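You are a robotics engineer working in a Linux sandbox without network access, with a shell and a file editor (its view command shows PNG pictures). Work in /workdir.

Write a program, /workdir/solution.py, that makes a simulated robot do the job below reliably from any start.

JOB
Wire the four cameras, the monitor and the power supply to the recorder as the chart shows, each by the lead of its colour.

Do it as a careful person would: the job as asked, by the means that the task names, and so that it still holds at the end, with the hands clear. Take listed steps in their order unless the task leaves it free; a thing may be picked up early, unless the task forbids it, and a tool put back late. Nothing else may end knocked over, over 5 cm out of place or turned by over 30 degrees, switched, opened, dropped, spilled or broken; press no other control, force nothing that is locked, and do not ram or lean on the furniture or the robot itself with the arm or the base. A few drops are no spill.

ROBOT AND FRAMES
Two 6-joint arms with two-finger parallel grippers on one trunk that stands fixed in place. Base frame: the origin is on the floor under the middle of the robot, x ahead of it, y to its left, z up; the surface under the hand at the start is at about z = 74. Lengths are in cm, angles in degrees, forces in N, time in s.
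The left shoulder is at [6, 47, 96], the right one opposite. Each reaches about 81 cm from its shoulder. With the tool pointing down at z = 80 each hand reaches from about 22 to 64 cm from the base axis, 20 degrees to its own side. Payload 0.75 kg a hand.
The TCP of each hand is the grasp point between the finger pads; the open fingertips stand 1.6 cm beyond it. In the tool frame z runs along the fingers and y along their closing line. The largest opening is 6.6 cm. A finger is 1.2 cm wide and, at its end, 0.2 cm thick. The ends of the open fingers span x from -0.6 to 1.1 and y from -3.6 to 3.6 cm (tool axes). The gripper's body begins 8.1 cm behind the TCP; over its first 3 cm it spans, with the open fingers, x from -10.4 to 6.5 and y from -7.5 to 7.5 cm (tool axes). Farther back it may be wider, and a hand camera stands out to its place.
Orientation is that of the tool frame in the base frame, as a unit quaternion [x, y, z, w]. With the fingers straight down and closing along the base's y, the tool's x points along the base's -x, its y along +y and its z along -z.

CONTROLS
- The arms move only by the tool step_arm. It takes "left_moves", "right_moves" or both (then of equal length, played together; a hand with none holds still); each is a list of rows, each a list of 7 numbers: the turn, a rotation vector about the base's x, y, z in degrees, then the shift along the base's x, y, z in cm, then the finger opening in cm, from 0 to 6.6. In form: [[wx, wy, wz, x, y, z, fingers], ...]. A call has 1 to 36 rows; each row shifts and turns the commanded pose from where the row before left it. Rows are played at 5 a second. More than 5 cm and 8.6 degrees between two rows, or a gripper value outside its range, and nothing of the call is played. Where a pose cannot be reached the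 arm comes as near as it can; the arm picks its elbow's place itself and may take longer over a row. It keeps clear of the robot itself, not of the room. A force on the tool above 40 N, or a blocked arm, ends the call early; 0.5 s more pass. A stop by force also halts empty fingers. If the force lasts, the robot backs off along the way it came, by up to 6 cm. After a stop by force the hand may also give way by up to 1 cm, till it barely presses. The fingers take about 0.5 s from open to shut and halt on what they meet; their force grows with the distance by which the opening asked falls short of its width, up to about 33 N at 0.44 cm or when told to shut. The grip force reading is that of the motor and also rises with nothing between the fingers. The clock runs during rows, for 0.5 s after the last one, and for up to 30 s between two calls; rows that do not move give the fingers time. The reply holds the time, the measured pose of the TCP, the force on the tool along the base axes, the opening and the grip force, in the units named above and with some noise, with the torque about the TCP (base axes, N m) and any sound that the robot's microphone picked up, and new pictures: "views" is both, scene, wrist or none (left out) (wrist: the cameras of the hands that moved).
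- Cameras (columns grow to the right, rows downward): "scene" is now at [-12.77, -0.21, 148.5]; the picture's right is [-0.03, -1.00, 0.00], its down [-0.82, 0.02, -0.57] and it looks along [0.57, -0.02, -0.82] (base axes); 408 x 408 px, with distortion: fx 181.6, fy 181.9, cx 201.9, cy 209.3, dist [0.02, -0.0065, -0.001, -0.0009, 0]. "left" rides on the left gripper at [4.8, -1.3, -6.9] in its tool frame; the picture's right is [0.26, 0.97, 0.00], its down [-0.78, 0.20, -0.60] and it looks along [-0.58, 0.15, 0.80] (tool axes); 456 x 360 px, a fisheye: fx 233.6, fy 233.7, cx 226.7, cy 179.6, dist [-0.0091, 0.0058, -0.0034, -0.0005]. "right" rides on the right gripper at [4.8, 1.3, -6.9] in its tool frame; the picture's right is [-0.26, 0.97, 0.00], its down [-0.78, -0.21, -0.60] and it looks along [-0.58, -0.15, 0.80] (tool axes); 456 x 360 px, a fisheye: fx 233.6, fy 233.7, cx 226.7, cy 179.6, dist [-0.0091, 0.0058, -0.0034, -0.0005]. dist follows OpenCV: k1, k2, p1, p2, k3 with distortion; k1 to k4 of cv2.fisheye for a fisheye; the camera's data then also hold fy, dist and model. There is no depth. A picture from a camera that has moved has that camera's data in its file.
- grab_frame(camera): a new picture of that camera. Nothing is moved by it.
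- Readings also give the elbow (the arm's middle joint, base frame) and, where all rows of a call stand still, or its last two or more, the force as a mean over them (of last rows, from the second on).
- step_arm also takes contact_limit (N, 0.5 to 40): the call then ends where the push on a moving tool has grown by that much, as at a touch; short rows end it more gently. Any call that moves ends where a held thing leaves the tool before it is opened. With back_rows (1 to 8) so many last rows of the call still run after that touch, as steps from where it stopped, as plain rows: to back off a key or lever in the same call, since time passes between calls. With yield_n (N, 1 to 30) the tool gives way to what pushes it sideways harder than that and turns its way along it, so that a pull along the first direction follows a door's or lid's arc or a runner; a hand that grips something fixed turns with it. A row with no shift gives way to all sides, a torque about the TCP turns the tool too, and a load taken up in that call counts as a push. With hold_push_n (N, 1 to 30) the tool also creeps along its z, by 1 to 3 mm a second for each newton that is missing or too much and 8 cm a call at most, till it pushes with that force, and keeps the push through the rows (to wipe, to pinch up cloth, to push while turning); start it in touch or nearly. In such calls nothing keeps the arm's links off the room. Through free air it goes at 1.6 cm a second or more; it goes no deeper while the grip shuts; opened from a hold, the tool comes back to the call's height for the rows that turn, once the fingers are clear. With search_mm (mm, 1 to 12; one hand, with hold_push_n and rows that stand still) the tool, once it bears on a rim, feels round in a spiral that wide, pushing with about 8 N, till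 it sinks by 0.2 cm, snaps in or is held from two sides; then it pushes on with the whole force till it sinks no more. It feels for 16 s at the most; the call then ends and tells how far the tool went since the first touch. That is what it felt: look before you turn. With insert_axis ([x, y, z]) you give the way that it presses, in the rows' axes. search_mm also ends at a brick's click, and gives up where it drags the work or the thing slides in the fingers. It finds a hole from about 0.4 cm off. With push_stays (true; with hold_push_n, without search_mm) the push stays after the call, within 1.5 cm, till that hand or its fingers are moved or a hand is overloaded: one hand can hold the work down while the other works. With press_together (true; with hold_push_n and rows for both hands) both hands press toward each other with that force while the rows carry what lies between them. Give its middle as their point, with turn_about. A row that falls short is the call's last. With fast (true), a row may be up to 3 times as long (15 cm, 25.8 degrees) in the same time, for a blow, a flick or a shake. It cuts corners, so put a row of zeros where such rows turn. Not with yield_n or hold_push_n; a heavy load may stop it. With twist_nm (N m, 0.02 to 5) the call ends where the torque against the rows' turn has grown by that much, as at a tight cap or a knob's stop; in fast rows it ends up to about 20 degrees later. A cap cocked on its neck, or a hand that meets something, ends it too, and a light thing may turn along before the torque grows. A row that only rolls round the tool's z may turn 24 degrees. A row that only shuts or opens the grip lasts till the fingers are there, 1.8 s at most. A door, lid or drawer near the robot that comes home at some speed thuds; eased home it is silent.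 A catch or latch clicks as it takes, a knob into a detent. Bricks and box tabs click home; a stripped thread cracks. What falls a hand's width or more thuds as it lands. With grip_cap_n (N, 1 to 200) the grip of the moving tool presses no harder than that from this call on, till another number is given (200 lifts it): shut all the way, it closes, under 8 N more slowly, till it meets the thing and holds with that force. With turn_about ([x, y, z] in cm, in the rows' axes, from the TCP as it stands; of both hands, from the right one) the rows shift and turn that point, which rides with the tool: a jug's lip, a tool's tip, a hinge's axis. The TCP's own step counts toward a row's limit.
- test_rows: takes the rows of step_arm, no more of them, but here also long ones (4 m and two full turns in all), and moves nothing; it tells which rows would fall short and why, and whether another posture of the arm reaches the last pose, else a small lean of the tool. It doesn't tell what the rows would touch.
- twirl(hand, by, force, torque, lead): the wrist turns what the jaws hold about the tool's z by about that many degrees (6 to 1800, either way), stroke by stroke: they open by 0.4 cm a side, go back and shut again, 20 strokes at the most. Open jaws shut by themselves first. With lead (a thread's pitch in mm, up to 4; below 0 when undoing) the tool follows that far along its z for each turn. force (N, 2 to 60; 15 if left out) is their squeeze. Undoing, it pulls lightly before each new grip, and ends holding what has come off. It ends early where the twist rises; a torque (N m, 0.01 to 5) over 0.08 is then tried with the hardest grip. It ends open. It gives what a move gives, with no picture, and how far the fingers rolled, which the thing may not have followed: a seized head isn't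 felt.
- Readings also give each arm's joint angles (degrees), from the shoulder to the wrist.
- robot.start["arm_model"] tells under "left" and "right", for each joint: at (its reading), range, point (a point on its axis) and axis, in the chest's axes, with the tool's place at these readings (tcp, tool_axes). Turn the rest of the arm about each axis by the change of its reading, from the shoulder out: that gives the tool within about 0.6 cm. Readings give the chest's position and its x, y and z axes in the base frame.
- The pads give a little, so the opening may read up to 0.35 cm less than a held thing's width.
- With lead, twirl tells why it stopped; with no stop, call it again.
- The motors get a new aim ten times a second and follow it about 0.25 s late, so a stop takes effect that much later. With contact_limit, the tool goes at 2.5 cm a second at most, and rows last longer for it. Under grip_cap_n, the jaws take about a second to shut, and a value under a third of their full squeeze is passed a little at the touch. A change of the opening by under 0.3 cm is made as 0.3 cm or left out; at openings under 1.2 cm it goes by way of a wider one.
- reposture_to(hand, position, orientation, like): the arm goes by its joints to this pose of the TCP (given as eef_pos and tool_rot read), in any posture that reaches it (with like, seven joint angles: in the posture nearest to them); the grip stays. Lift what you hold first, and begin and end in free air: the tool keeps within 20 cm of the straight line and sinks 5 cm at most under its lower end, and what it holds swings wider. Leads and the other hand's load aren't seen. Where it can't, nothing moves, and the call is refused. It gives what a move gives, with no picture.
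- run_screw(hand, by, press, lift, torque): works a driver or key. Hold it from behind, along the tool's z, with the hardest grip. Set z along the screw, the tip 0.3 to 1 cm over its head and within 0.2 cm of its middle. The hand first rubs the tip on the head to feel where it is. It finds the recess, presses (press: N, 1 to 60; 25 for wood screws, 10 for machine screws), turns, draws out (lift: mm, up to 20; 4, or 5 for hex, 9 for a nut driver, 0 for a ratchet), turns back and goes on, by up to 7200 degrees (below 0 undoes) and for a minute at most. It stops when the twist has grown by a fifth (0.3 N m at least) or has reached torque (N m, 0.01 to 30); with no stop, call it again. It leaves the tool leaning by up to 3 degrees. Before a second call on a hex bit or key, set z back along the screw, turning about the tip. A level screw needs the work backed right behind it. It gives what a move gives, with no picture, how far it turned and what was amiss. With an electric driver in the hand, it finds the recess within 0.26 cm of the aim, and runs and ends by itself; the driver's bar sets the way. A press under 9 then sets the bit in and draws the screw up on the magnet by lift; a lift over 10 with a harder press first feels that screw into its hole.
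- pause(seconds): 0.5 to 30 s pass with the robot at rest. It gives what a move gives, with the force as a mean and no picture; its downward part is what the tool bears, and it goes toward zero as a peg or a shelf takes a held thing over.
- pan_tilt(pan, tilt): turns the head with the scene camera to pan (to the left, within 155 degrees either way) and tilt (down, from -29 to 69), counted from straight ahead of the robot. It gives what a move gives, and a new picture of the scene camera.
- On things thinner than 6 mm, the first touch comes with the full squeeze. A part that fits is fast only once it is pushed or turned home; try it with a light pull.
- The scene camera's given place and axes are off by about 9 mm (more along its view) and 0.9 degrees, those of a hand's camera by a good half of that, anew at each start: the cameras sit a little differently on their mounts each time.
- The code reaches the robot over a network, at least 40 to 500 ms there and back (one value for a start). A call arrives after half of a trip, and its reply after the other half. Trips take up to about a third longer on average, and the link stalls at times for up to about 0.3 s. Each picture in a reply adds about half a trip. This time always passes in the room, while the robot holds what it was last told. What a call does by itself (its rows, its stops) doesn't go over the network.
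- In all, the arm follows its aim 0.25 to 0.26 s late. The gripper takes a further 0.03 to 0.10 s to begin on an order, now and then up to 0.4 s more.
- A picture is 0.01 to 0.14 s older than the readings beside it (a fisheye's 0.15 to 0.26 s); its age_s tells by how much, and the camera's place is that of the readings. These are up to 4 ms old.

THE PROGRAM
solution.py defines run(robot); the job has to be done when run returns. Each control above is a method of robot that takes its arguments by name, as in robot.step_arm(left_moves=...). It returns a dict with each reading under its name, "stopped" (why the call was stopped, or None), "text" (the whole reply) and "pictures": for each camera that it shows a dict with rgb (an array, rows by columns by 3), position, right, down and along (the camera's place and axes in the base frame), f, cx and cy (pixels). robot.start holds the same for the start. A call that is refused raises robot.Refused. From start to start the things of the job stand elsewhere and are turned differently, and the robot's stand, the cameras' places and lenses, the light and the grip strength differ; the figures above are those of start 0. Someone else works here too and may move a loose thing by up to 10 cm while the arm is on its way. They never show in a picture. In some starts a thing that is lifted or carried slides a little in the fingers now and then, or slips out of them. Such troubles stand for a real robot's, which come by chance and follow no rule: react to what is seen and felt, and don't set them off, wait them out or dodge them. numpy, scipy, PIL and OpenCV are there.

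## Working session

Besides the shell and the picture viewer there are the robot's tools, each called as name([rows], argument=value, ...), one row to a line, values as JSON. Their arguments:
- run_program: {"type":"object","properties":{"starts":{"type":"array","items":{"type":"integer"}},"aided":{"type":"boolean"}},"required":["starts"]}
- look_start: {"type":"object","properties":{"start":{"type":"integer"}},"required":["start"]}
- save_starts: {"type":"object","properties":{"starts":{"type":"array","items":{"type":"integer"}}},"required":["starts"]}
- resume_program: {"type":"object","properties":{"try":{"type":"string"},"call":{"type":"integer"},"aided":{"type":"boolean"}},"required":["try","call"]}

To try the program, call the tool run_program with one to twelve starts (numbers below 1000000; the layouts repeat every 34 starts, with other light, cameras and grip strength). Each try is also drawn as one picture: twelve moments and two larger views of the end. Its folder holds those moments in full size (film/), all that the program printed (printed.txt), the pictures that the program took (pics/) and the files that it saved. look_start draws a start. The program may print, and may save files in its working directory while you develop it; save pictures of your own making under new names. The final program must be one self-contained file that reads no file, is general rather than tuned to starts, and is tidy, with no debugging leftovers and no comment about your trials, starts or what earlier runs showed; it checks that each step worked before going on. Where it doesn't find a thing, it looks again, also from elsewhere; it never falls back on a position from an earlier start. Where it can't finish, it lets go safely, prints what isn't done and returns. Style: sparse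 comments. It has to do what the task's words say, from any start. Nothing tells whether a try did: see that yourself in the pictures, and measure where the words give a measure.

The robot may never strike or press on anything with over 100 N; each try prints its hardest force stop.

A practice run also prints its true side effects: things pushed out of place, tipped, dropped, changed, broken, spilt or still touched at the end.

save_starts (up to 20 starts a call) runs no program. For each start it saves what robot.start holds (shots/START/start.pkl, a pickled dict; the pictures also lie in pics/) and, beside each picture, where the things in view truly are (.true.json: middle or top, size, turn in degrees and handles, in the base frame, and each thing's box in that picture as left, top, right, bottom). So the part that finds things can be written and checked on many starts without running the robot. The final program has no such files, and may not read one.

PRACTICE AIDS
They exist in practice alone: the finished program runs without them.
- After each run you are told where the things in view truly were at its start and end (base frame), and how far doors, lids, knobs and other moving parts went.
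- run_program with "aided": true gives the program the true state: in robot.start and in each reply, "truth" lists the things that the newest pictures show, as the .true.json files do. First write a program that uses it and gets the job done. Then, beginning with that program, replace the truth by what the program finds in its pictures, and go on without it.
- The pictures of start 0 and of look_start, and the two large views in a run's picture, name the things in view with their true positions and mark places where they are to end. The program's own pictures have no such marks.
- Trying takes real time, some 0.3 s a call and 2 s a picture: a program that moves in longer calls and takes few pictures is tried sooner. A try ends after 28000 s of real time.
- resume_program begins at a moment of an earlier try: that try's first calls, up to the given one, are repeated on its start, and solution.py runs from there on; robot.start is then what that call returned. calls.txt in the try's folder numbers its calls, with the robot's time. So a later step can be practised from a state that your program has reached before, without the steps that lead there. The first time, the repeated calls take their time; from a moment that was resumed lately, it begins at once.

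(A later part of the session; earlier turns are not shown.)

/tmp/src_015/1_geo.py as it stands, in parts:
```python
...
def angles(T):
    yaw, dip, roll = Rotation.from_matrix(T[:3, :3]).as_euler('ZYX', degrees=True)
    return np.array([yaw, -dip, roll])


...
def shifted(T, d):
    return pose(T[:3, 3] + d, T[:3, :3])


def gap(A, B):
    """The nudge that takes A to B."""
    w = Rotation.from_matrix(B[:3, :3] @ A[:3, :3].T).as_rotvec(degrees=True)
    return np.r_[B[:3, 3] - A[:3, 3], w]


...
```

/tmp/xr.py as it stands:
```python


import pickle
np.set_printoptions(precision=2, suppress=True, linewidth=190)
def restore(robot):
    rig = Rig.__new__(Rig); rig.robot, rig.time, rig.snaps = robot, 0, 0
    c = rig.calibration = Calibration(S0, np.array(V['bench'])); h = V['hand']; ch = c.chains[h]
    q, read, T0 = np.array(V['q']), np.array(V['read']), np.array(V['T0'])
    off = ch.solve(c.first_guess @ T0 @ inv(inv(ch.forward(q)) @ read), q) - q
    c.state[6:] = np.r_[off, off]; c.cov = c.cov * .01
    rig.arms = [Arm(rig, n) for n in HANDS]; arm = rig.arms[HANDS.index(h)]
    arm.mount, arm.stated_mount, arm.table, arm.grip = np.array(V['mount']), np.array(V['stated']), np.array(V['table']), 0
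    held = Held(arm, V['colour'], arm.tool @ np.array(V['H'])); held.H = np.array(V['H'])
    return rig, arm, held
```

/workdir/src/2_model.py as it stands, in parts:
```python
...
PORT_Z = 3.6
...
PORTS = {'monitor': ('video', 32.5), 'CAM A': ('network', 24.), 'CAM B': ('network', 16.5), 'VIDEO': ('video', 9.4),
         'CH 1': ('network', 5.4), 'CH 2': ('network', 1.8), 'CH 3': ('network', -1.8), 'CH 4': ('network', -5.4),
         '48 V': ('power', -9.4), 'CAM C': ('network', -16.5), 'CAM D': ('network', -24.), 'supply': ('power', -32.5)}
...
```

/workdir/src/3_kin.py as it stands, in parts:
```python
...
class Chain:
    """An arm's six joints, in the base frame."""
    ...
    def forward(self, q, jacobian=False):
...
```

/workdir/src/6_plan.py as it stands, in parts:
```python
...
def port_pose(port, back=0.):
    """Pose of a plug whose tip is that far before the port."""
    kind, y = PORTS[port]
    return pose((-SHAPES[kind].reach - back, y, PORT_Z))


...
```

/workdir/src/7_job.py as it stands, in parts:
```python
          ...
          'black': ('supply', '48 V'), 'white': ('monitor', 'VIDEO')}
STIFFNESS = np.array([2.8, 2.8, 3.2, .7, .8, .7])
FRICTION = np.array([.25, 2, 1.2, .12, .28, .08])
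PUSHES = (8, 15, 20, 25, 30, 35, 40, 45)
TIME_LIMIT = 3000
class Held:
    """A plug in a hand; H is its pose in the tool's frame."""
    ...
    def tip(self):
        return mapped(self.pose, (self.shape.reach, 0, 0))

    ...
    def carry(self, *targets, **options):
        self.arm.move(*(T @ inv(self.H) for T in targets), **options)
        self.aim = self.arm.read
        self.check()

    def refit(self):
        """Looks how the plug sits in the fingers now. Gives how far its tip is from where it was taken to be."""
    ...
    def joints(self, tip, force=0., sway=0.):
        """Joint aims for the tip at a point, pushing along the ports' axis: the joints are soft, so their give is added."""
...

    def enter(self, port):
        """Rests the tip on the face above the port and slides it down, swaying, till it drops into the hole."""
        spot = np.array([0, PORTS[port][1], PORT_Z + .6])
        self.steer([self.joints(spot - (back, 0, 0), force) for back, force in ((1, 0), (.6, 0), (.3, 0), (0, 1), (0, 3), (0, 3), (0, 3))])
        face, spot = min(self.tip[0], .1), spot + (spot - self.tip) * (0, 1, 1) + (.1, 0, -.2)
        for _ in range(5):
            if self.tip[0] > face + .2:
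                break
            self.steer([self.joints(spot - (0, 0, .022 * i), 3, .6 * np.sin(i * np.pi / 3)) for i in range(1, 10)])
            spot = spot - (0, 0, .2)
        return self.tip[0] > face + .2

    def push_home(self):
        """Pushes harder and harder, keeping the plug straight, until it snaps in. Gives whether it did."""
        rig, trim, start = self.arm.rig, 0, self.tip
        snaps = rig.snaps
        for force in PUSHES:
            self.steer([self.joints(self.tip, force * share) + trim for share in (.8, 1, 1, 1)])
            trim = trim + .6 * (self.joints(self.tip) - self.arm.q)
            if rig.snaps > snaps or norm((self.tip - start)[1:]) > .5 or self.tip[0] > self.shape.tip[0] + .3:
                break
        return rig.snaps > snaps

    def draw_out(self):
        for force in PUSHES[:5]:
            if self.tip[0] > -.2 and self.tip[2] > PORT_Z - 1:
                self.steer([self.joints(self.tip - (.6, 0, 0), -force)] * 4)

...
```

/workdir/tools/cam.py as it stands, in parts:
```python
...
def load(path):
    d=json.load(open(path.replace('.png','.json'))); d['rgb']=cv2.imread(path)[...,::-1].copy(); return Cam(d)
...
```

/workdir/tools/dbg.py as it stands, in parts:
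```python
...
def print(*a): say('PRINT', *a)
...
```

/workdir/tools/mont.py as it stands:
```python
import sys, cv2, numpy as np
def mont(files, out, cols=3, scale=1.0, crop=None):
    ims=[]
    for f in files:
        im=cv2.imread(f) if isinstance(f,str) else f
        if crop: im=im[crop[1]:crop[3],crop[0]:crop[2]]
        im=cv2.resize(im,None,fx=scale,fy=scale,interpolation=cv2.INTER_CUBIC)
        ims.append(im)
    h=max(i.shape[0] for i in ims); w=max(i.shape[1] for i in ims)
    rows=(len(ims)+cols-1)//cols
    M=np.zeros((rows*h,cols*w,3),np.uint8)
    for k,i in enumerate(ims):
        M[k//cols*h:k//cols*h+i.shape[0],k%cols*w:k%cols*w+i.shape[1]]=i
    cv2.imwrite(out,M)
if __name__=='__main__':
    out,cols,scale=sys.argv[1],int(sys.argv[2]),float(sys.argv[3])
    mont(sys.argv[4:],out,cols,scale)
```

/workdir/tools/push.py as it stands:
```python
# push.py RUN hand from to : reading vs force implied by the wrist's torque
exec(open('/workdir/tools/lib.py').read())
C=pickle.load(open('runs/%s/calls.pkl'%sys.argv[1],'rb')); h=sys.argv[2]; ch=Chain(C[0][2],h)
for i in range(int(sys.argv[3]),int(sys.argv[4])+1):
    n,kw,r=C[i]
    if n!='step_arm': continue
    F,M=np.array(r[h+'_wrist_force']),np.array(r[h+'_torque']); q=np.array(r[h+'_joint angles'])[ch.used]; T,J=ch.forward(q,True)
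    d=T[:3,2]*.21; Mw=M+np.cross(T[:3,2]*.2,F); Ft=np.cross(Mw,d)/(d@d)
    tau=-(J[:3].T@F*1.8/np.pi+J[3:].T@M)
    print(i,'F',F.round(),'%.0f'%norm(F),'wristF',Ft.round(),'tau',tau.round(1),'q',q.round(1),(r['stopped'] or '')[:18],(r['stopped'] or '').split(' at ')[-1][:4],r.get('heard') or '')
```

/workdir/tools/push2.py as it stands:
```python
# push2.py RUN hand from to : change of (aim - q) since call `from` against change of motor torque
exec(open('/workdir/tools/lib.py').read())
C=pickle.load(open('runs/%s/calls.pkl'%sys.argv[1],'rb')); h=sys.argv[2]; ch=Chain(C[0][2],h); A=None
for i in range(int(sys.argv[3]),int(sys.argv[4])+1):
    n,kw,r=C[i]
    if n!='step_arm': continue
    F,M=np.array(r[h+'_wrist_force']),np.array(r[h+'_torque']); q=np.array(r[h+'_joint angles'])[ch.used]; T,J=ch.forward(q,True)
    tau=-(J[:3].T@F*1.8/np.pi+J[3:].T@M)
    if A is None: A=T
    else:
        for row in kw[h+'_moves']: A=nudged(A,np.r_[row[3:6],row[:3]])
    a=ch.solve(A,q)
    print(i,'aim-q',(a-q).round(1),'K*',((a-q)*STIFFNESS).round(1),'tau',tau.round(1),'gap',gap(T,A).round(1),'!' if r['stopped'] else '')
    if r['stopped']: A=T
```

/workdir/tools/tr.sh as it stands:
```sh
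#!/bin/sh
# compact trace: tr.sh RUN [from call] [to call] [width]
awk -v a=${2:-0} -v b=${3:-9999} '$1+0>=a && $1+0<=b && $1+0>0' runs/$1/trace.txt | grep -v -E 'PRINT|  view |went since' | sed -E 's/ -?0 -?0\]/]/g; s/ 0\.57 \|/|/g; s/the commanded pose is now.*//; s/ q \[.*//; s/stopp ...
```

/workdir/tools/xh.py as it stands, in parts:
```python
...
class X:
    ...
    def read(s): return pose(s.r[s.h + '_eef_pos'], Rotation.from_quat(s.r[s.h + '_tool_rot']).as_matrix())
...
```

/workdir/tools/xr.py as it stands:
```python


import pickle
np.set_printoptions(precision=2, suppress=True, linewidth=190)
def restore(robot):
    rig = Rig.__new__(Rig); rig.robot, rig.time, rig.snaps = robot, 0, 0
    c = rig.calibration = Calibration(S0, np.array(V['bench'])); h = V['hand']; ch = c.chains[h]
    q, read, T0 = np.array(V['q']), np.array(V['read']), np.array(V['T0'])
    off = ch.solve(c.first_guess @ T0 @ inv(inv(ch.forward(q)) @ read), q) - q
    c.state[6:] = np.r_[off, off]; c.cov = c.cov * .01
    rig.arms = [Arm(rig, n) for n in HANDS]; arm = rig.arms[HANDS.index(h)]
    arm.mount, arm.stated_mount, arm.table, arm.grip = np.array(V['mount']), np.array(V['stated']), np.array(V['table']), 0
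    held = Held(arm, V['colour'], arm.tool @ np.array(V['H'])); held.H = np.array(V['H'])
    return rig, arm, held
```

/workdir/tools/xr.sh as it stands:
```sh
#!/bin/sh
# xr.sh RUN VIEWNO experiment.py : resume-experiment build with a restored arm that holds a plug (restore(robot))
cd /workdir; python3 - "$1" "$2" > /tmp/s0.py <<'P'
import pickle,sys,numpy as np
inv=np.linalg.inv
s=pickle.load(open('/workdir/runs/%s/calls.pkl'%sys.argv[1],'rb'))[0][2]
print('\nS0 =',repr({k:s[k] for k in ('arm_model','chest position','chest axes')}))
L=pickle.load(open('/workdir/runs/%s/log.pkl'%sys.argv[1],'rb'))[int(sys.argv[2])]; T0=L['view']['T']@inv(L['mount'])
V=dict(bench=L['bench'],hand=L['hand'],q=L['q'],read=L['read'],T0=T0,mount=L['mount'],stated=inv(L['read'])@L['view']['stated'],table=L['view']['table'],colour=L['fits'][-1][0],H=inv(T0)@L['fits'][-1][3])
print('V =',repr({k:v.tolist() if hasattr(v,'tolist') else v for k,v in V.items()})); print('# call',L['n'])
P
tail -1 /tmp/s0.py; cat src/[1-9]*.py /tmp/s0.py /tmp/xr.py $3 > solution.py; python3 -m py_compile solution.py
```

```bash
cd /workdir && cat > /tmp/k2.py <<'E'
exec(open('/workdir/tools/lib.py').read())
q0,out=pickle.load(open(sys.argv[1],'rb')); ch=Chain(pickle.load(open('runs/028_start13/calls.pkl','rb'))[0][2],'left'); print(q0)
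for tag,dq,m,F,M,st,hd in out:
    T,J=ch.forward(q0+m,True); tau=-(J[:3].T@F*1.8/np.pi+J[3:].T@M)
    print(tag,'%3d'%dq.sum(),'moved',m.round(1),'F',F.round(),'M',M.round(1),'tau',tau.round(1),'!' if st else '',hd or '')
E
python3 /tmp/k2.py runs/029_start13/k.pkl
```

```text
[ 54.1  43.5  80.6 -31.2  46.9  67.4]
0   0 moved [ 0.   0.1 -0.1  0.  -0.1 -0.1] F [-26.  20.   2.] M [-0.1  0.1  0. ] tau [ -2.7  -4.5 -10.5  -2.5  -5.2  -0.1]  
0  -2 moved [-0.1  0.1 -0.2  0.2 -0.1  0. ] F [-29.  16.   4.] M [-0.   0.1 -0. ] tau [-5.7 -3.1 -9.3 -2.9 -4.5  0. ]  
0  -4 moved [ 0.   0.  -0.1  0.   0.1  0.2] F [-3.  4.  2.] M [-0.3  0.  -0. ] tau [ 0.3  0.5 -1.1 -0.2 -0.7 -0.1] ! 
0  -6 moved [-0.3  0.1 -0.5  1.2  0.1 -0.6] F [-17.   2.   6.] M [-0.2 -0.2 -0.3] tau [-6.1  1.5 -2.1 -1.5 -0.9  0.2]  
0  -3 moved [-0.3  0.1 -0.4  1.1  0.2 -0.5] F [-12.   7.   6.] M [-0.3  0.1 -0.1] tau [-2.2  1.1 -2.5 -1.  -1.6 -0. ]  
0   0 moved [-0.2  0.  -0.1  0.5  0.1  0.1] F [ 0. -0.  2.] M [0.1 0.1 0.2] tau [ 0.1  1.2  0.7 -0.  -0.1 -0.2]  
0   2 moved [-0.1  0.   0.   0.2  0.1  0.3] F [0. 6. 0.] M [-0.2  0.   0.1] tau [ 2.4 -0.6 -1.4  0.1 -1.  -0.1]  
0   0 moved [-0.1  0.   0.   0.1  0.   0.3] F [ 4. -7.  1.] M [0.2 0.1 0.3] tau [-0.5  1.5  2.7  0.2  1.2 -0.2]  
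1   1 moved [-0.1  0.1 -0.2  0.3  0.3  0. ] F [-6. 11.  7.] M [-0.2 -0.3 -0. ] tau [ 1.6  2.2 -1.9  0.2 -2.1 -0.1]  
1   2 moved [ 0.   0.2 -0.2 -0.3  0.4  0.7] F [-10.  12.  19.] M [-0.4 -0.2  0. ] tau [ 0.2  7.8  0.4  0.2 -2.2 -0.2]  
1   0 moved [ 0.   0.1 -0.2  0.   0.4  0.4] F [ 1. -4.  3.] M [ 0.1 -0.1  0.1] tau [-1.1  2.3  2.2  0.3  0.8 -0. ]  
1  -1 moved [-0.1  0.1 -0.1  0.3  0.2  0.1] F [  6. -10.  -4.] M [0.2 0.1 0.2] tau [-1.  -0.5  2.6  0.   1.9 -0.1]  
1  -2 moved [-0.1  0.  -0.1  0.4  0.1 -0.1] F [  6.  -8. -13.] M [-0.   0.1 -0.1] tau [-0.9 -5.4 -0.5 -0.4  1.6  0.1]  
1   0 moved [-0.1  0.   0.   0.3  0.   0.1] F [-1.  2.  2.] M [-0.1  0.   0. ] tau [ 0.5  0.6 -0.4 -0.  -0.5 -0.1]  
2  -1 moved [-0.2  0.1 -0.4  0.9  0.5 -0.3] F [-8. 10.  0.] M [0.  0.1 0.1] tau [ 0.8 -2.1 -4.3 -0.7 -2.4 -0. ]  
2  -2 moved [-0.2  0.3 -0.8  1.2  0.9 -0.2] F [-17.  19.   0.] M [-0.3  0.3  0. ] tau [ 0.8 -4.2 -8.7 -1.6 -4.5 -0.1]  
2   0 moved [-0.1  0.2 -0.4  0.2  0.5  0.2] F [ 1. -5.  5.] M [0.2 0.1 0.3] tau [-1.1  3.4  3.   0.1  0.8 -0.2]  
2   1 moved [-0.1 -0.1  0.3 -0.2 -0.2  0.1] F [ 3. -2.  1.] M [-0.2 -0.2 -0.1] tau [ 0.2  1.6  1.9  0.4  0.9 -0. ]  
2   0 moved [-0.2  0.   0.   0.5  0.1 -0.5] F [-7.  9. -0.] M [-0.2 -0.1 -0.2] tau [ 0.4 -1.8 -3.8 -0.5 -1.9  0.1]  
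3  -3 moved [ 0.3  0.2  0.  -1.5  0.3  0.8] F [-7.  5.  4.] M [-0.3  0.4  0.3] tau [-0.6  0.9 -1.7 -1.1 -1.3 -0.4]  
3  -6 moved [ 0.9  0.3  0.2 -3.7  0.6  1.2] F [-10.   7.   2.] M [-0.6  0.5  0.3] tau [-1.3 -0.8 -3.3 -1.7 -1.5 -0.5]  
3   0 moved [ 0.   0.1 -0.2 -0.3  0.4  0.3] F [-4.  5.  7.] M [ 0.3 -0.2  0.2] tau [ 0.3  2.3 -0.5  0.2 -1.4 -0. ]  
3   3 moved [-0.7  0.  -0.6  2.7  0.3 -0.6] F [-3.  7.  5.] M [-0.1 -0.4 -0.1] tau [ 1.5  1.7 -0.9  0.5 -1.2  0.1]  
3   0 moved [-0.3  0.1 -0.3  0.9  0.3 -0.1] F [0. 0. 2.] M [0.2 0.2 0.2] tau [ 0.4  0.8  0.3 -0.  -0.3 -0.1]  
4  -3 moved [-0.3  0.   0.2  0.6 -0.6  0.3] F [-11.  10.  14.] M [0.3 0.2 0.4] tau [-0.2  4.7 -1.4 -0.3 -2.7 -0.2]  
4  -6 moved [-0.6 -0.5  1.2  0.9 -2.2  0.2] F [ 0. -3.  3.] M [-0.2  0.2  0. ] tau [-0.8  2.   1.7 -0.1  0.7 -0.1] ! 
4   0 moved [-0.4  0.   0.1  0.8 -0.4 -0.2] F [-5.  7. -2.] M [-0.4  0.1 -0.1] tau [ 0.8 -2.5 -3.5 -0.7 -1.4 -0.1]  
4   2 moved [-0.1  0.1 -0.2  0.2  0.5 -0.7] F [ 3.  0. -7.] M [-0.4  0.1 -0.2] tau [ 1.  -3.1 -1.1 -0.2  0.5  0. ]  
4   0 moved [-0.2  0.1 -0.2  0.3  0.2 -0.4] F [ 4. -5.  2.] M [0.2 0.  0.2] tau [-0.4  1.8  2.5  0.3  1.  -0.1]  
5   3 moved [-0.2  0.1 -0.1  0.3  0.   2.3] F [ 1. -2.  0.] M [0.2 0.1 0.1] tau [-0.2  0.4  0.6  0.   0.2 -0. ]  
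5  -3 moved [-0.2  0.1  0.   0.2  0.  -1.4] F [ 2. -4.  3.] M [0.1 0.  0.4] tau [-0.2  2.3  2.4  0.1  0.7 -0.3]  
5   0 moved [-0.2  0.1  0.   0.2  0.  -0.1] F [-3.  4.  2.] M [0.1 0.  0.1] tau [ 0.4  0.  -1.2 -0.1 -0.9 -0. ]  
```

```bash
cd /workdir && cat >> /tmp/k2.py <<'E'
print()
X=[];Y=[];Z=[]
for tag,dq,m,F,M,st,hd in out[3:]:
    if st: continue
    T,J=ch.forward(q0+m,True); X.append(np.r_[dq-m,1]); Y.append(-(J[:3].T@F*1.8/np.pi+J[3:].T@M)); Z.append(np.r_[F,M])
X,Y,Z=map(np.array,(X,Y,Z))
A=np.linalg.lstsq(X,Y,rcond=None)[0].T; print('tau = A e'); print(A); print('res',(Y-X@A.T).std(0))
A=np.linalg.lstsq(X,Z,rcond=None)[0].T; print('W = A e'); print(A.round(1)); print('res',(Z-X@A.T).std(0))
print('J^-T'); Jm=np.vstack([J[:3]*1.8/np.pi,J[3:]]); print(-inv(Jm.T).round(1)); print('pinv pos'); print(-np.linalg.pinv(Jm[:3].T).round(1))
E
python3 /tmp/k2.py runs/029_start13/k.pkl | tail -30
```

```text
5  -3 moved [-0.2  0.1  0.   0.2  0.  -1.4] F [ 2. -4.  3.] M [0.1 0.  0.4] tau [-0.2  2.3  2.4  0.1  0.7 -0.3]  
5   0 moved [-0.2  0.1  0.   0.2  0.  -0.1] F [-3.  4.  2.] M [0.1 0.  0.1] tau [ 0.4  0.  -1.2 -0.1 -0.9 -0. ]  

tau = A e
[[ 1.11  0.69 -0.33 -0.24  0.3   0.49  0.04]
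 [-0.39  2.31  3.06  1.27 -2.09 -1.42  0.57]
 [ 0.07 -1.02  4.1   1.83 -0.01 -1.89 -0.34]
 [ 0.19  0.04  0.66  0.62 -0.07 -0.04  0.  ]
 [ 0.03 -1.43  1.83  0.68  0.79 -0.81 -0.46]
 [-0.04 -0.04 -0.03  0.13  0.    0.17 -0.03]]
res [0.45 0.74 1.42 0.16 0.72 0.05]
W = A e
[[ 2.4 -5.3  6.2  2.9  3.5 -2.1 -1.8]
 [ 0.4  7.5 -7.3 -3.6 -2.6  4.   1.9]
 [-1.   6.8  2.5  1.  -5.4 -1.3  1.8]
 [-0.  -0.2 -0.   0.3 -0.2  0.   0. ]
 [ 0.  -0.1 -0.1 -0.3  0.  -0.  -0.1]
 [ 0.  -0.   0.  -0.  -0.1 -0.2  0. ]]
res [2.64 3.8  1.13 0.16 0.1  0.11]
J^-T
[[ 1.6 -1.7  3.4 -1.  -0.8  2.8]
 [ 1.2  2.3 -4.7  1.   2.5 -0.5]
 [ 0.   2.   0.1 -1.  -1.8  1.4]
 [-0.2 -0.4  0.8  0.2 -1.3  0.3]
 [ 0.3 -0.1  0.6 -1.6 -0.6  1.6]
 [-0.1 -0.2  0.4  0.  -0.7 -0.9]]
pinv pos
[[ 1.5 -1.   1.8  0.6  1.3  0. ]
 [ 0.9  1.  -1.7 -0.  -1.6 -0. ]
 [-0.1  2.2 -0.5 -0.  -1.1 -0. ]]
```

```bash
cd /workdir
python3 - <<'E'
import re
s=open('/workdir/src/7_job.py').read()
s=s.replace("""STIFFNESS = np.array([2.8, 2.8, 3.2, .7, .8, .7])
FRICTION = np.array([.25, 2, 1.2, .12, .28, .08])
""","""STIFFNESS = np.array([1.2, 4.5, 4.5, .65, .9, .4])
""")
a=s.index("    def enter(self, port):"); b=s.index("    def draw_out(self):")
s=s[:a]+'''    def enter(self, port):
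        """Rests the tip on the face above the port and slides it down, swaying, till it drops into the hole."""
        y = PORTS[port][1]
        spot = np.array([0, y, PORT_Z + .6])
        self.steer([self.joints(spot - (back, 0, 0), force) for back, force in ((1, 0), (.6, 0), (.3, 0), (0, 1), (0, 3), (0, 3), (0, 3))])
        face, spot, drop = min(self.tip[0], .1), spot + (spot - self.tip) * (0, 1, 1) + (.1, 0, -.15), .15
        for _ in range(10):
            if self.tip[0] > face + .2 or self.tip[2] < PORT_Z - .45:
                break
            self.steer([self.joints(spot - (0, 0, drop * i / 9), 3, .6 * np.sin(i * np.pi / 3)) for i in range(1, 10)])
            spot = spot - (0, .9 * (self.tip[1] - y), drop)
            drop = .18 if abs(self.tip[1] - y) < .35 and self.tip[0] < face + .1 else .05
        return self.tip[0] > face + .15

    def push_home(self):
        """Pushes harder and harder, keeping the plug straight, until it snaps in. Gives whether it did."""
        rig, trim, start = self.arm.rig, 0, self.tip
        snaps = rig.snaps
        for force in PUSHES:
            self.steer([self.joints(self.tip, force * share) + trim for share in (.8, 1, 1, 1)])
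            trim = trim + .6 * (self.joints(self.tip) - self.arm.q)
            if rig.snaps > snaps or norm((self.tip - start)[1:]) > .5 or self.tip[0] > self.shape.tip[0] + .3:
                break
        self.steer([self.joints(self.tip, 1)] * 2)
        return rig.snaps > snaps

'''+s[b:]
open('/workdir/src/7_job.py','w').write(s)
E
cat > /tmp/xe.py <<'E'
def run(robot):
    rig, arm, held = restore(robot); y = PORTS[PORT][1]; W = []; st = Held.steer
    def steer(s, route):
        st(s, route); W.append('%.2f %.2f %.2f' % tuple(s.tip - (0, y, PORT_Z)) + (' F%.0f %.0f %.0f' % tuple(arm.force) if len(route) < 5 else '') + (' <%.0f %.0f %.0f>' % tuple(angles(s.pose)) if abs(angles(s.pose)).max() > 1.5 else ''))
    Held.steer = steer
    def out(t): OUT.append(t + ' ' + '|'.join(W).replace('0.', '.')); W.clear()
    before = shifted(port_pose(PORT, 1.8), (0, 0, 1)); OUT = []
    try:
        for rep in range(REPS):
            if rep or norm(gap(held.pose, before) * (1, 1, .5, .1, .1, .1)) > 1.3:
                held.carry(shifted(port_pose(PORT, 4), (0, 0, 2)), before, stride=1.5, rest=2); out('refit %.2f' % held.refit())
            r = held.enter(PORT); out('enter %s' % r)
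            if r: out('push %s' % held.push_home()); held.draw_out(); out('out')
            held.steer([held.joints(held.tip - (back, 0, 0)) for back in (1, 2, 2.5)]); W.clear()
    except Trouble as e: out(str(e))
    open('out.txt', 'w').write('\n'.join(OUT) + '\n')
E
grep -E '^ *(22[0-4]|2[0-9]) .*fit v' runs/028_start6/trace.txt | cut -c1-150; (cat /tmp/xe.py; echo "PORT='VIDEO'; REPS=3") > /tmp/x.py; tools/xr.sh 028_start13 51 /tmp/x.py
```

```text
 20   36     fit v7 blue [-2.20 -26.58 0.74 | -77 -2 -0] score 0.94 (m 0.89 f 1.00 s 0.00 sh 1.00 sur 1)  true [ -1.2 -26.8   0.7] -77 0
 23   39     fit v8 blue [-2.18 -26.51 0.76 | -77 -2 -1] score 0.95 (m 0.89 f 1.00 s 0.00 sh 1.00 sur 0)  true [ -1.2 -26.8   0.7] -77 0
 29   50     fit v9 blue [-4.24 -24.15 4.39 | 0 3 -0] score 0.93 (m 0.86 f 1.00 s 0.00 sh 0.49 sur 0) shows 9.8 true [ -3.  -23.8   4.6] 0 3
222  425     fit v47 red [-4.37 1.76 4.79 | 1 -0 1] score 0.88 (m 1.00 f 0.80 s 0.00 sh 0.46 sur 3) shows 9.0 true [-3.7  2.2  4.9] 1 -1
# call 256
```

resume_program(try="028_start13", call=256)

```text
start 13: the program ran to its end; ended at 502 s after 36 calls; force stops 6, the hardest at 60 N; side effects: kit lead white b is still touched; picture: runs/030_start13/film.png
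truly, at the start (base frame, cm): green network lead middle [22.5, 6.5, 74.3]; green network plug middle [21.4, 28.8, 74.6], turned 3.0 degrees; green network plug middle [23.9, -15.7, 74.6], turned -176.0 degrees; white video lead middle [26.6, 17.3, 74.4]; white video plug middle [27.4, 39.3, 74.6], turned -5.0 degrees; white video plug middle [29.5, -4.4, 74.7], turned -163.0 degrees; red network lead middle [27.3, 6.5, 74.3]; red network plug middle [27.4, 28.7, 74.6], turned 0.0 degrees; red network plug middle [27.1, -15.8, 74.6], turned 180.0 degrees; blue network lead middle [31.7, 5.7, 74.3]; blue network plug middle [32.1, 27.9, 74.6], turned -1.0 degrees; blue network plug middle [31.4, -16.6, 74.6], turned 179.0 degrees; black power lead middle [33.7, -3.7, 74.3]; black power plug middle [33.9, 18.3, 74.6], turned -1.0 degrees; black power plug middle [33.5, -25.8, 74.6], turned 179.0 degrees; yellow network lead middle [36.1, 16.0, 74.3]
truly, at the end (base frame, cm): green network lead middle [22.3, 6.5, 74.3]; green network plug middle [23.9, -15.7, 74.6], turned -175.0 degrees; white video lead middle [30.1, 29.9, 75.3]; white video plug middle [43.5, 40.9, 77.8], turned -89.0 degrees; white video plug middle [36.1, 16.5, 75.8], turned -91.0 degrees; red network lead middle [26.3, 6.4, 74.3]; red network plug middle [30.2, 28.2, 74.6], turned -15.0 degrees; red network plug middle [25.4, -15.8, 74.6], turned -178.0 degrees; blue network lead middle [33.2, -4.8, 75.8]; blue network plug middle [43.7, 6.7, 77.8], turned -90.0 degrees; black power lead middle [33.2, -11.5, 76.0]; black power plug middle [43.5, -0.9, 77.8], turned -91.0 degrees; yellow network lead middle [32.9, -6.1, 76.3]; yellow network plug middle [43.7, 3.1, 77.8], turned -89.0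 degrees
```

```bash
cd /workdir && cat $(ls -d runs/* | tail -1)/out.txt
```

```text
enter True -.07 -.25 .42|-.05 -.53 .33|.17 .04 .16
push True .40 -.04 .13 F-17 9 5|.81 -.09 .13 F-22 9 4|.86 -.02 .13 F-14 10 8
out .82 .07 .13 F12 -3 4|.51 .10 .08 F18 -3 5|-3.60 -2.25 -1.01 F0 -1 2 <-2 -3 1>
refit 0.04 
enter True -.11 -.24 .64|-.11 -.68 .29|.13 .05 .02
push True .15 .00 .00 F-20 10 7|.42 -.07 .00 F-25 8 4|.76 -.12 -.01 F-28 6 4|.77 .01 -.01 F-8 5 7
out .73 .09 .03 F19 -9 1|.70 .17 .04 F28 -10 -0|-2.49 -1.02 -.96 F0 -2 1 <-1 -3 1>
refit 0.14 
enter True -.18 -.15 .47|-.20 -.76 .37|.09 -.01 .08
push True .19 -.07 .09 F-19 10 4|.54 -.13 .07 F-20 7 3|.71 -.04 .07 F1 -1 5|.70 -.05 .06 F-1 -1 4
out .68 .00 .11 F21 -9 -3|.15 .05 .10 F18 -2 4|-4.38 -1.62 -1.36 F4 -4 -1 <-2 -3 1>
```

```bash
cd /workdir && (cat /tmp/xe.py; echo "PORT='CH 2'; REPS=3") > /tmp/x.py; tools/xr.sh 028_start6 47 /tmp/x.py
```

```text
# call 222
```

resume_program(try="028_start6", call=222)

```text
start 6: the program ran to its end; ended at 486 s after 34 calls; force stops 10, the hardest at 44 N; side effects: kit lead red b is still touched; picture: runs/031_start6/film.png
truly, at the start (base frame, cm): green network lead middle [22.0, -4.8, 74.3]; green network plug middle [19.7, 17.3, 74.6], turned 6.0 degrees; green network plug middle [24.4, -26.9, 74.6], turned -174.0 degrees; white video lead middle [25.1, 4.5, 74.3]; white video plug middle [25.1, 26.5, 74.6], turned 0.0 degrees; white video plug middle [25.1, -17.6, 74.6], turned 180.0 degrees; red network lead middle [28.8, -1.2, 74.3]; red network plug middle [28.9, 21.1, 74.6], turned 0.0 degrees; red network plug middle [28.6, -23.4, 74.6], turned 180.0 degrees; blue network lead middle [36.7, -7.3, 74.3]; blue network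 plug middle [30.9, 14.2, 74.6], turned 11.0 degrees; blue network plug middle [42.7, -28.7, 74.6], turned -167.0 degrees; black power lead middle [34.5, -12.7, 74.4]; black power plug middle [34.7, 9.3, 74.7], turned -5.0 degrees; black power plug middle [37.0, -34.5, 74.6], turned -172.0 degrees; yellow network lead middle [35.8, 5.8, 74.5]
truly, at the end (base frame, cm): green network lead middle [21.1, -4.9, 74.3]; green network plug middle [24.3, -26.9, 74.6], turned -168.0 degrees; white video lead middle [22.9, 4.2, 74.3]; white video plug middle [25.0, 26.1, 74.6], turned -6.0 degrees; white video plug middle [24.0, -17.7, 74.6], turned -167.0 degrees; red network lead middle [29.3, 11.0, 75.4]; red network plug middle [43.7, 22.4, 77.8], turned -89.0 degrees; red network plug middle [33.6, -2.5, 75.8], turned -90.0 degrees; blue network lead middle [37.8, -15.6, 76.8]; blue network plug middle [43.7, -3.4, 77.8], turned -88.0 degrees; blue network plug middle [43.3, -25.6, 77.8], turned -88.0 degrees; black power lead middle [35.4, -20.5, 77.1]; black power plug middle [43.6, -10.9, 77.8], turned -91.0 degrees; black power plug middle [43.4, -34.0, 77.7], turned -91.0 degrees; yellow network lead middle [32.9, -9.5, 75.7]; yellow network plug middle [43.7, -6.9, 77.8], turned -91.0 degrees
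```

```bash
cd /workdir && cat $(ls -d runs/* | tail -1)/out.txt; (cat /tmp/xe.py; echo "PORT='CAM D'; REPS=3") > /tmp/x.py; tools/xr.sh 028_start6 9 /tmp/x.py
```

```text
enter False -.03 .01 .57|-.02 -.53 .30|-.02 .04 -.42|-.03 .17 -.49
refit 0.12 
enter True -.05 -.16 .63|-.05 -.57 .36|-.07 .19 -.39|.14 .01 -.05|.29 -.01 -.05
push True .46 .00 -.06 F-20 18 4|.59 .02 -.04 F-25 13 6|.57 .00 -.04 F5 -8 3|1.25 -.03 .03 F-2 6 1|1.22 -.02 .02 F-5 8 -1
out 1.19 -.03 .00 F16 -11 -3|-5.35 -3.31 -.77 F2 -4 0 <-4 -3 -0>
refit 0.15 
enter True -.19 -.30 .75|-.21 -.49 .47|-.25 .33 -.40|.08 -.03 -.04
push True .19 .01 -.04 F-18 14 4|.28 -.02 -.03 F-23 8 4|.25 -.05 -.01 F2 -4 2|1.09 -.05 .15 F4 -1 -4|1.06 -.00 .16 F-3 7 -5
out .83 -.02 .15 F22 -18 -4|-6.19 -3.16 -.82 F2 -6 -1 <-4 -4 0>
# call 29
```

resume_program(try="028_start6", call=29)

```text
start 6: the program ran to its end; ended at 111 s after 37 calls; force stops 0; side effects: kit lead blue b is still touched; picture: runs/032_start6/film.png
truly, at the start (base frame, cm): green network lead middle [22.0, -4.8, 74.3]; green network plug middle [19.7, 17.3, 74.6], turned 6.0 degrees; green network plug middle [24.4, -26.9, 74.6], turned -174.0 degrees; white video lead middle [25.1, 4.5, 74.3]; white video plug middle [25.1, 26.5, 74.6], turned 0.0 degrees; white video plug middle [25.1, -17.6, 74.6], turned 180.0 degrees; red network lead middle [28.8, -1.2, 74.3]; red network plug middle [28.9, 21.1, 74.6], turned 0.0 degrees; red network plug middle [28.6, -23.4, 74.6], turned 180.0 degrees; blue network lead middle [36.7, -7.3, 74.3]; blue network plug middle [30.9, 14.2, 74.6], turned 11.0 degrees; blue network plug middle [42.7, -28.7, 74.6], turned -167.0 degrees; black power lead middle [34.5, -12.7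, 74.4]; black power plug middle [34.7, 9.3, 74.7], turned -5.0 degrees; black power plug middle [37.0, -34.5, 74.6], turned -172.0 degrees; yellow network lead middle [35.8, 5.8, 74.5]
truly, at the end (base frame, cm): green network lead middle [22.0, -4.8, 74.3]; green network plug middle [19.7, 17.3, 74.6], turned 6.0 degrees; green network plug middle [24.4, -26.9, 74.6], turned -174.0 degrees; white video lead middle [25.1, 4.5, 74.3]; white video plug middle [25.1, 26.5, 74.6], turned 0.0 degrees; white video plug middle [25.1, -17.6, 74.6], turned 180.0 degrees; red network lead middle [28.7, -1.2, 74.3]; red network plug middle [28.9, 21.1, 74.6], turned 0.0 degrees; red network plug middle [28.6, -23.4, 74.6], turned -178.0 degrees; blue network lead middle [32.1, -8.8, 74.7]; blue network plug middle [31.7, 12.5, 74.6], turned 5.0 degrees; blue network plug middle [38.7, -24.2, 76.3], turned -90.0 degrees; black power lead middle [33.5, -12.8, 74.3]; black power plug middle [33.2, 9.2, 74.7], turned -8.0 degrees; black power plug middle [37.0, -34.5, 74.6], turned -172.0 degrees; yellow network lead middle [33.9, 5.7, 74.5]
```

```bash
cd /workdir && cat $(ls -d runs/* | tail -1)/out.txt; tools/tr.sh 028_start6 14 50 170 | grep -v push_home
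```

```text
enter True -.11 .04 .33|.21 .06 .39
push True .29 .04 .37 F-12 -4 3|.48 .06 .38 F-20 -7 3|.69 .07 .35 F-25 -6 4|1.09 .05 .33 F-30 -6 3|1.10 .12 .28 F-7 -0 8
out 1.06 .15 .28 F12 2 3|.81 .16 .29 F14 -0 2|-2.07 1.71 -.70 F0 2 2 <2 -1 -0>
refit 0.14 
enter True -.28 .26 .53|-.28 .23 .30|.35 .03 .31
push True .47 .03 .29 F-16 -6 2|.83 .00 .30 F-17 -5 3|1.05 .02 .29 F-31 -8 7|1.02 .04 .23 F-13 -7 9
out .98 .09 .25 F12 2 -0|.76 .10 .25 F13 0 3|-2.06 1.63 -.71 F2 2 3 <2 -2 -1>
refit 0.12 
enter True -.33 .32 .56|-.29 .32 .28|-.02 -.07 .18
push True .31 -.04 .16 F-16 -6 4|.62 .00 .17 F-25 -8 5|.97 .01 .20 F-27 -6 7|.93 .06 .17 F-8 -4 6
out .88 .09 .18 F19 6 -4|.82 .11 .17 F22 4 -4|-1.92 1.43 -.67 F-0 2 2 <2 -2 -1>
 15 26 survey (-12 -20) -> 
 15 26 == advance blue CAM D 0
 17 29 survey (-2.30 -27.30) -> 
 17 29 fit v6 blue [-2.42 -27.02 0.70 | -77 1 1] 0.96 (m 0.98 f 0.96 s 0.02 sur 1) true [ -1.2 -26.8 0.7] -77 0
 17 29 find (blue CAM D) -> [-2.42 -27.02 0.70 | -77 1 1]
 17 29 direct (CAM D 9) -> <right p28 l12 f0 s0.0 o2.1>
 20 36 fit v7 blue [-2.20 -26.58 0.74 | -77 -2 -0] 0.94 (m 0.89 f 1.00 s 0.00 sur 1) true [ -1.2 -26.8 0.7] -77 0
 23 39 fit v8 blue [-2.18 -26.51 0.76 | -77 -2 -1] 0.95 (m 0.89 f 1.00 s 0.00 sur 0) true [ -1.2 -26.8 0.7] -77 0
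 27 44 take (<right p28 l12 f0 s0.0 o2.1> [-2.42 -27.02 0.70 | -77 1 1] ) -> [-2.18 -26.51 0.76 | -77 -2 -1] width 1.30 tool [-2.17 -26.49 0.65 | -77]
 27 44 pick (<right p28 l12 f0 s0.0 o2.1>) -> held 1.30
 29 50 fit v9 blue [-4.24 -24.15 4.39 | 0 3 -0] 0.93 (m 0.86 f 1.00 s 0.00 sh 0.49 sur 0) shows 9.8 true [ -3. -23.8 4.6] 0 3
 29 50 fit_for (CAM D ) -> True tip [-0.3 -0.02 -0.42] rel [-0. 26. -0.]
 31 55 enter (CAM D) -> True -0.06 0.10 0.36 | 0.36 0.03 0.40
 36 62 . 3 (right hand): F passed its limit at 40 N (the readings are from after the
 37 63 . 4 (right hand): F passed its limit at 40 N (the readings are from after the
 38 65 . 5 (right hand): F passed its limit at 40 N (the readings are from after the
 39 66 . 4 (right hand): F passed its limit at 44 N (the readings are from after the
 41 69 plug_in (held 1.30 CAM D False) -> None
 41 69 == advance blue CAM D 0
 43 71 fit v10 blue [-1.56 -23.94 3.61 | 1 1 1] 0.90 (m 0.83 f 1.00 s 0.00 sur 2) true [ -0.8 -23.6 4.1] -1 -2
 43 71 inspect (blue CAM D) -> [-1.56 -23.94 3.61 | 1 1 1]
 43 71 == advance blue CH 3 0
 46 77 survey (-13.71 13.32) -> 
 46 77 fit v11 blue [-13.40 14.15 0.71 | 96 -2 1] 0.91 (m 0.87 f 0.95 s 0.00 sur 1) true [-12.5 14.6 0.9] 95 0
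 46 77 find (blue CH 3) -> [-13.40 14.15 0.71 | 96 -2 1]
 46 77 direct (CH 3 9) -> <right p35 l0 f0 s0.0 o2.6>
 50 87 fit v12 blue [-13.34 14.12 0.69 | 95 -2 0] 1.00 (m 1.00 f 1.00 s 0.00 sur 0) true [-12.6 14.6 0.7] 95 0
```

```bash
cd /workdir
cp /tmp/xe.py tools/; cat runs/028_*/trace.txt | grep -o 'heard: [a-z ,]*' | sort | uniq -c; tools/tr.sh 028_start6 233 400 190 | grep -v enter
```

```text
     18 heard: snap 
      8 heard: snap stopped in row 
      1 heard: thud, thud, thud 
233 444 . 4 (left hand): F passed its limit at 41 N (the readings are from after the 
233 444 push_home () -> False 0.41 -0.10 0.16 | 0.61 -0.09 0.15 | 0.64 -0.08 0.14 | 0.69 -0.12 0.13! | 0.70 -0.11 0.14! | 0.72 -0.11 0.13! | 0.81 -0.11 0.14! | 1.02 -0.13 0.18!
235 447 plug_in (held 1.27 CH 2 False) -> None
235 447 == advance red CH 2 0
237 448 fit v48 red [-1.47 1.75 3.58 | 2 -0 -1] 0.89 (m 0.81 f 1.00 s 0.00 sur 2) true [-1. 2.1 3.7] 2 -2
237 448 inspect (red CH 2) -> [-1.47 1.75 3.58 | 2 -0 -1]
237 448 == advance white monitor 0
239 452 survey (-19.85 27.90) -> 
239 452 fit v49 white [-20.08 27.76 0.64 | 83 4 -9] 0.85 (m 0.73 f 0.99 s 0.01 sur 2) true [-19.7 27.8 0.6] 84 0
239 452 find (white monitor) -> [-20.08 27.76 0.64 | 83 4 -9]
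239 452 direct (monitor 9) -> <left p12 l6 f0 s-0.3 o3.2>
242 460 fit v50 white [-19.96 27.50 0.62 | 84 -1 -1] 0.89 (m 0.93 f 1.00 s 0.13 sur 2) true [-19.7 27.8 0.6] 84 0
244 462 fit v51 white [-19.94 27.54 0.69 | 84 -3 1] 0.92 (m 0.85 f 1.00 s 0.01 sur 0) true [-19.7 27.8 0.6] 84 0
247 466 take (<left p12 l6 f0 s-0.3 o3.2> [-20.08 27.76 0.64 | 83 4 -9] ) -> [-19.94 27.54 0.69 | 84 -3 1] width 1.90 tool [-19.49 27.67 0.71 | 85 -0 -1]
247 466 pick (<left p12 l6 f0 s-0.3 o3.2>) -> held 1.90
249 471 fit v52 white [-4.79 32.38 3.75 | 0 1 0] 0.73 (m 0.73 f 0.73 s 0.00 sh 0.58 sur 1) shows 9.0 true [-4.6 32.8 3.7] -1 2
249 471 fit_for (monitor ) -> True tip [-0.26 0.02 -0.39] rel [-1. 13. 1.]
258 490 fit v53 white [-4.32 32.33 5.23 | 0 1 1] 0.67 (m 0.77 f 0.58 s 0.00 sh 0.60 sur 1) shows 10.5 true [-4. 32.7 5.2] -1 4
258 490 fit_for (monitor ) -> True tip [-0.1 0.03 -0.49] rel [-2. 13. -1.]
267 509 fit v54 white [-4.24 32.31 5.29 | 0 3 0] 0.67 (m 0.81 f 0.56 s 0.00 sh 0.60 sur 2) shows 7.2 true [-3.9 32.6 5.2] -2 7
267 509 fit_for (monitor ) -> True tip [-0.1 0.03 -0.51] rel [-2. 11. -1.]
276 528 fit v55 white [-4.05 32.21 5.02 | -0 11 0] 0.52 (m 0.77 f 0.65 s 0.37 sh 0.66 sur 0) shows 6.8 true [-3.8 32.6 5. ] -2 10
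276 528 fit_for (monitor ) -> False tip [-0.26 0.01 -0.36] rel [-2. -0. -2.]
276 528 !! plug_in (held 1.90 monitor False) the white plug sits badly in the fingers
280 537 lay (held 1.90 [-20.08 27.76 0.64 | 83 4 -9] monitor) -> None
280 537 == advance white monitor 1
282 541 survey (-18.50 28.00) -> 
282 541 fit v56 white [-18.34 28.10 0.33 | 75 3 -9] 0.98 (m 0.98 f 1.00 s 0.00 sur 2) true [-18.1 28.2 0.6] 74 0
282 541 find (white monitor) -> [-18.34 28.10 0.33 | 75 3 -9]
282 541 direct (monitor 9) -> <left p12 l0 f0 s-0.3 o3.2>
284 545 fit v57 white [-18.44 28.01 0.52 | 75 -2 -3] 0.90 (m 0.96 f 1.00 s 0.14 sur 1) true [-18.1 28.2 0.6] 74 0
286 547 fit v58 white [-18.40 27.84 0.65 | 75 -4 -1] 0.91 (m 0.94 f 1.00 s 0.11 sur 0) true [-18.1 28.2 0.6] 74 0
289 552 take (<left p12 l0 f0 s-0.3 o3.2> [-18.34 28.10 0.33 | 75 3 -9] ) -> [-18.40 27.84 0.65 | 75 -4 -1] width 1.90 tool [-18.48 28.16 0.70 | 74 1 0]
289 552 pick (<left p12 l0 f0 s-0.3 o3.2>) -> held 1.90
291 556 fit v59 white [-4.32 31.95 3.86 | 1 -3 -1] 0.69 (m 0.62 f 0.77 s 0.00 sh 0.53 sur 1) shows 10.6 true [-4.1 32.3 3.9] 1 2
291 556 fit_for (monitor ) -> True tip [-0.14 0.03 -0.33] rel [-1. 18. 1.]
300 575 fit v60 white [-4.44 32.28 5.30 | 1 5 -0] 0.74 (m 0.69 f 0.80 s 0.00 sh 0.57 sur 1) shows 11.1 true [-4.2 32.6 5.1] 0 6
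300 575 fit_for (monitor ) -> True tip [-0.15 0.01 -0.51] rel [-2. 13. 0.]
309 593 fit v61 white [-4.28 32.25 5.08 | 1 3 0] 0.69 (m 0.83 f 0.58 s 0.00 sh 0.58 sur 2) shows 8.6 true [-4. 32.6 5. ] -1 7
309 593 fit_for (monitor ) -> True tip [-0.11 0.02 -0.49] rel [-2. 11. -0.]
318 612 fit v62 white [-4.33 32.33 5.16 | -0 3 -0] 0.72 (m 0.87 f 0.61 s 0.04 sh 0.58 sur 0) shows 8.3 true [-4. 32.7 5. ] -2 7
318 612 fit_for (monitor ) -> True tip [-0.11 0.02 -0.52] rel [-2. 8. -1.]
327 631 fit v63 white [-4.42 32.26 5.27 | -0 2 -0] 0.68 (m 0.94 f 0.61 s 0.18 sh 0.60 sur 0) shows 8.4 true [-4. 32.6 5. ] -2 6
327 631 fit_for (monitor ) -> True tip [ 0.02 0.02 -0.67] rel [-2. 7. -1.]
335 650 !! plug_in (held 1.90 monitor False) the white plug does not go into monitor
339 658 lay (held 1.90 [-18.34 28.10 0.33 | 75 3 -9] monitor) -> None
339 658 == advance white monitor 2
341 662 survey (-18.50 28.00) -> 
341 662 fit v64 white [-18.46 28.16 0.55 | 52 -3 -3] 0.92 (m 0.86 f 0.99 s 0.00 sur 1) true [-18.1 28.2 0.6] 52 0
341 662 find (white monitor) -> [-18.46 28.16 0.55 | 52 -3 -3]
341 662 cord_hold (0 True) -> (<left p5 l12 f0 s-2.6 o2.0> [-18.46 28.16 0.55 | 52 -3 -3])
343 666 fit v65 white [-18.41 28.11 0.64 | 52 -1 -2] 0.97 (m 0.95 f 1.00 s 0.00 sh 0.70 sur 0) true [-18.1 28.2 0.6] 52 0
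345 668 fit v66 white [-18.45 27.93 0.79 | 53 -2 1] 1.00 (m 1.00 f 1.00 s 0.00 sh 0.50 sur 1) true [-18.1 28.2 0.6] 52 0
348 672 take (<left p5 l12 f0 s-2.6 o2.0> [-18.46 28.16 0.55 | 52 -3 -3] ) -> [-18.45 27.93 0.79 | 53 -2 1] width 0.52 tool [-18.16 27.87 0.71 | 54 -0 -1]
352 679 shift (monitor) -> None
352 679 == advance white monitor 0
354 682 survey (-17.00 24.00) -> 
354 682 fit v67 white [-16.78 24.05 0.43 | 39 2 -2] 0.93 (m 0.88 f 1.00 s 0.00 sur 0) true [-16.5 24.2 0.6] 38 0
354 682 find (white monitor) -> [-16.78 24.05 0.43 | 39 2 -2]
354 682 direct (monitor 9) -> <left p20 l0 f0 s0.0 o3.2>
357 687 fit v68 white [-16.82 24.08 0.50 | 38 -1 -0] 0.94 (m 0.89 f 1.00 s 0.00 sur 0) true [-16.5 24.2 0.6] 38 0
359 689 fit v69 white [-16.93 23.88 0.71 | 40 -3 1] 0.93 (m 0.88 f 0.99 s 0.00 sur 1) true [-16.5 24.2 0.6] 38 0
362 694 take (<left p20 l0 f0 s0.0 o3.2> [-16.78 24.05 0.43 | 39 2 -2] ) -> [-16.93 23.88 0.71 | 40 -3 1] width 1.90 tool [-16.86 24.18 0.71 | 40]
362 694 pick (<left p20 l0 f0 s0.0 o3.2>) -> held 1.90
364 697 fit v70 white [-4.61 32.07 4.18 | 1] 0.80 (m 0.69 f 0.92 s 0.00 sh 0.53 sur 1) shows 11.2 true [-4.3 32.4 4. ] 0 2
364 697 fit_for (monitor ) -> True tip [ 0.17 0.03 -0.43] rel [-0. 21. 0.]
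373 716 fit v71 white [-4.36 32.35 5.19 | 1 7 -1] 0.78 (m 0.74 f 0.83 s 0.00 sh 0.60 sur 2) shows 11.7 true [-4. 32.7 5. ] 0 8
373 716 fit_for (monitor ) -> True tip [ 0.16 0.03 -0.51] rel [-2. 15. 1.]
382 735 fit v72 white [-4.27 32.31 5.09 | 0 6 -0] 0.59 (m 0.71 f 0.57 s 0.08 sh 0.64 sur 0) shows 10.5 true [-4. 32.7 5. ] -1 8
382 735 fit_for (monitor ) -> False tip [ 0.17 0.03 -0.46] rel [-2. 9. 1.]
382 735 !! plug_in (held 1.90 monitor False) the white plug sits badly in the fingers
385 741 . heard: thud, thud, thud 
386 743 lay (held 1.90 [-16.78 24.05 0.43 | 39 2 -2] monitor) -> None
386 743 == advance white monitor 1
388 746 survey (-17.00 24.00) -> 
390 749 survey (-7.00 15.00) -> 
392 751 survey (-7 26.00) -> 
395 757 survey (-14 -18.00) -> 
397 760 survey (-17 0) -> 
397 760 find (white monitor) -> None
397 760 !! shift (white None monitor) the white lead is not in sight
397 760 == advance white monitor 2
400 767 survey (-14 20.00) -> 
```

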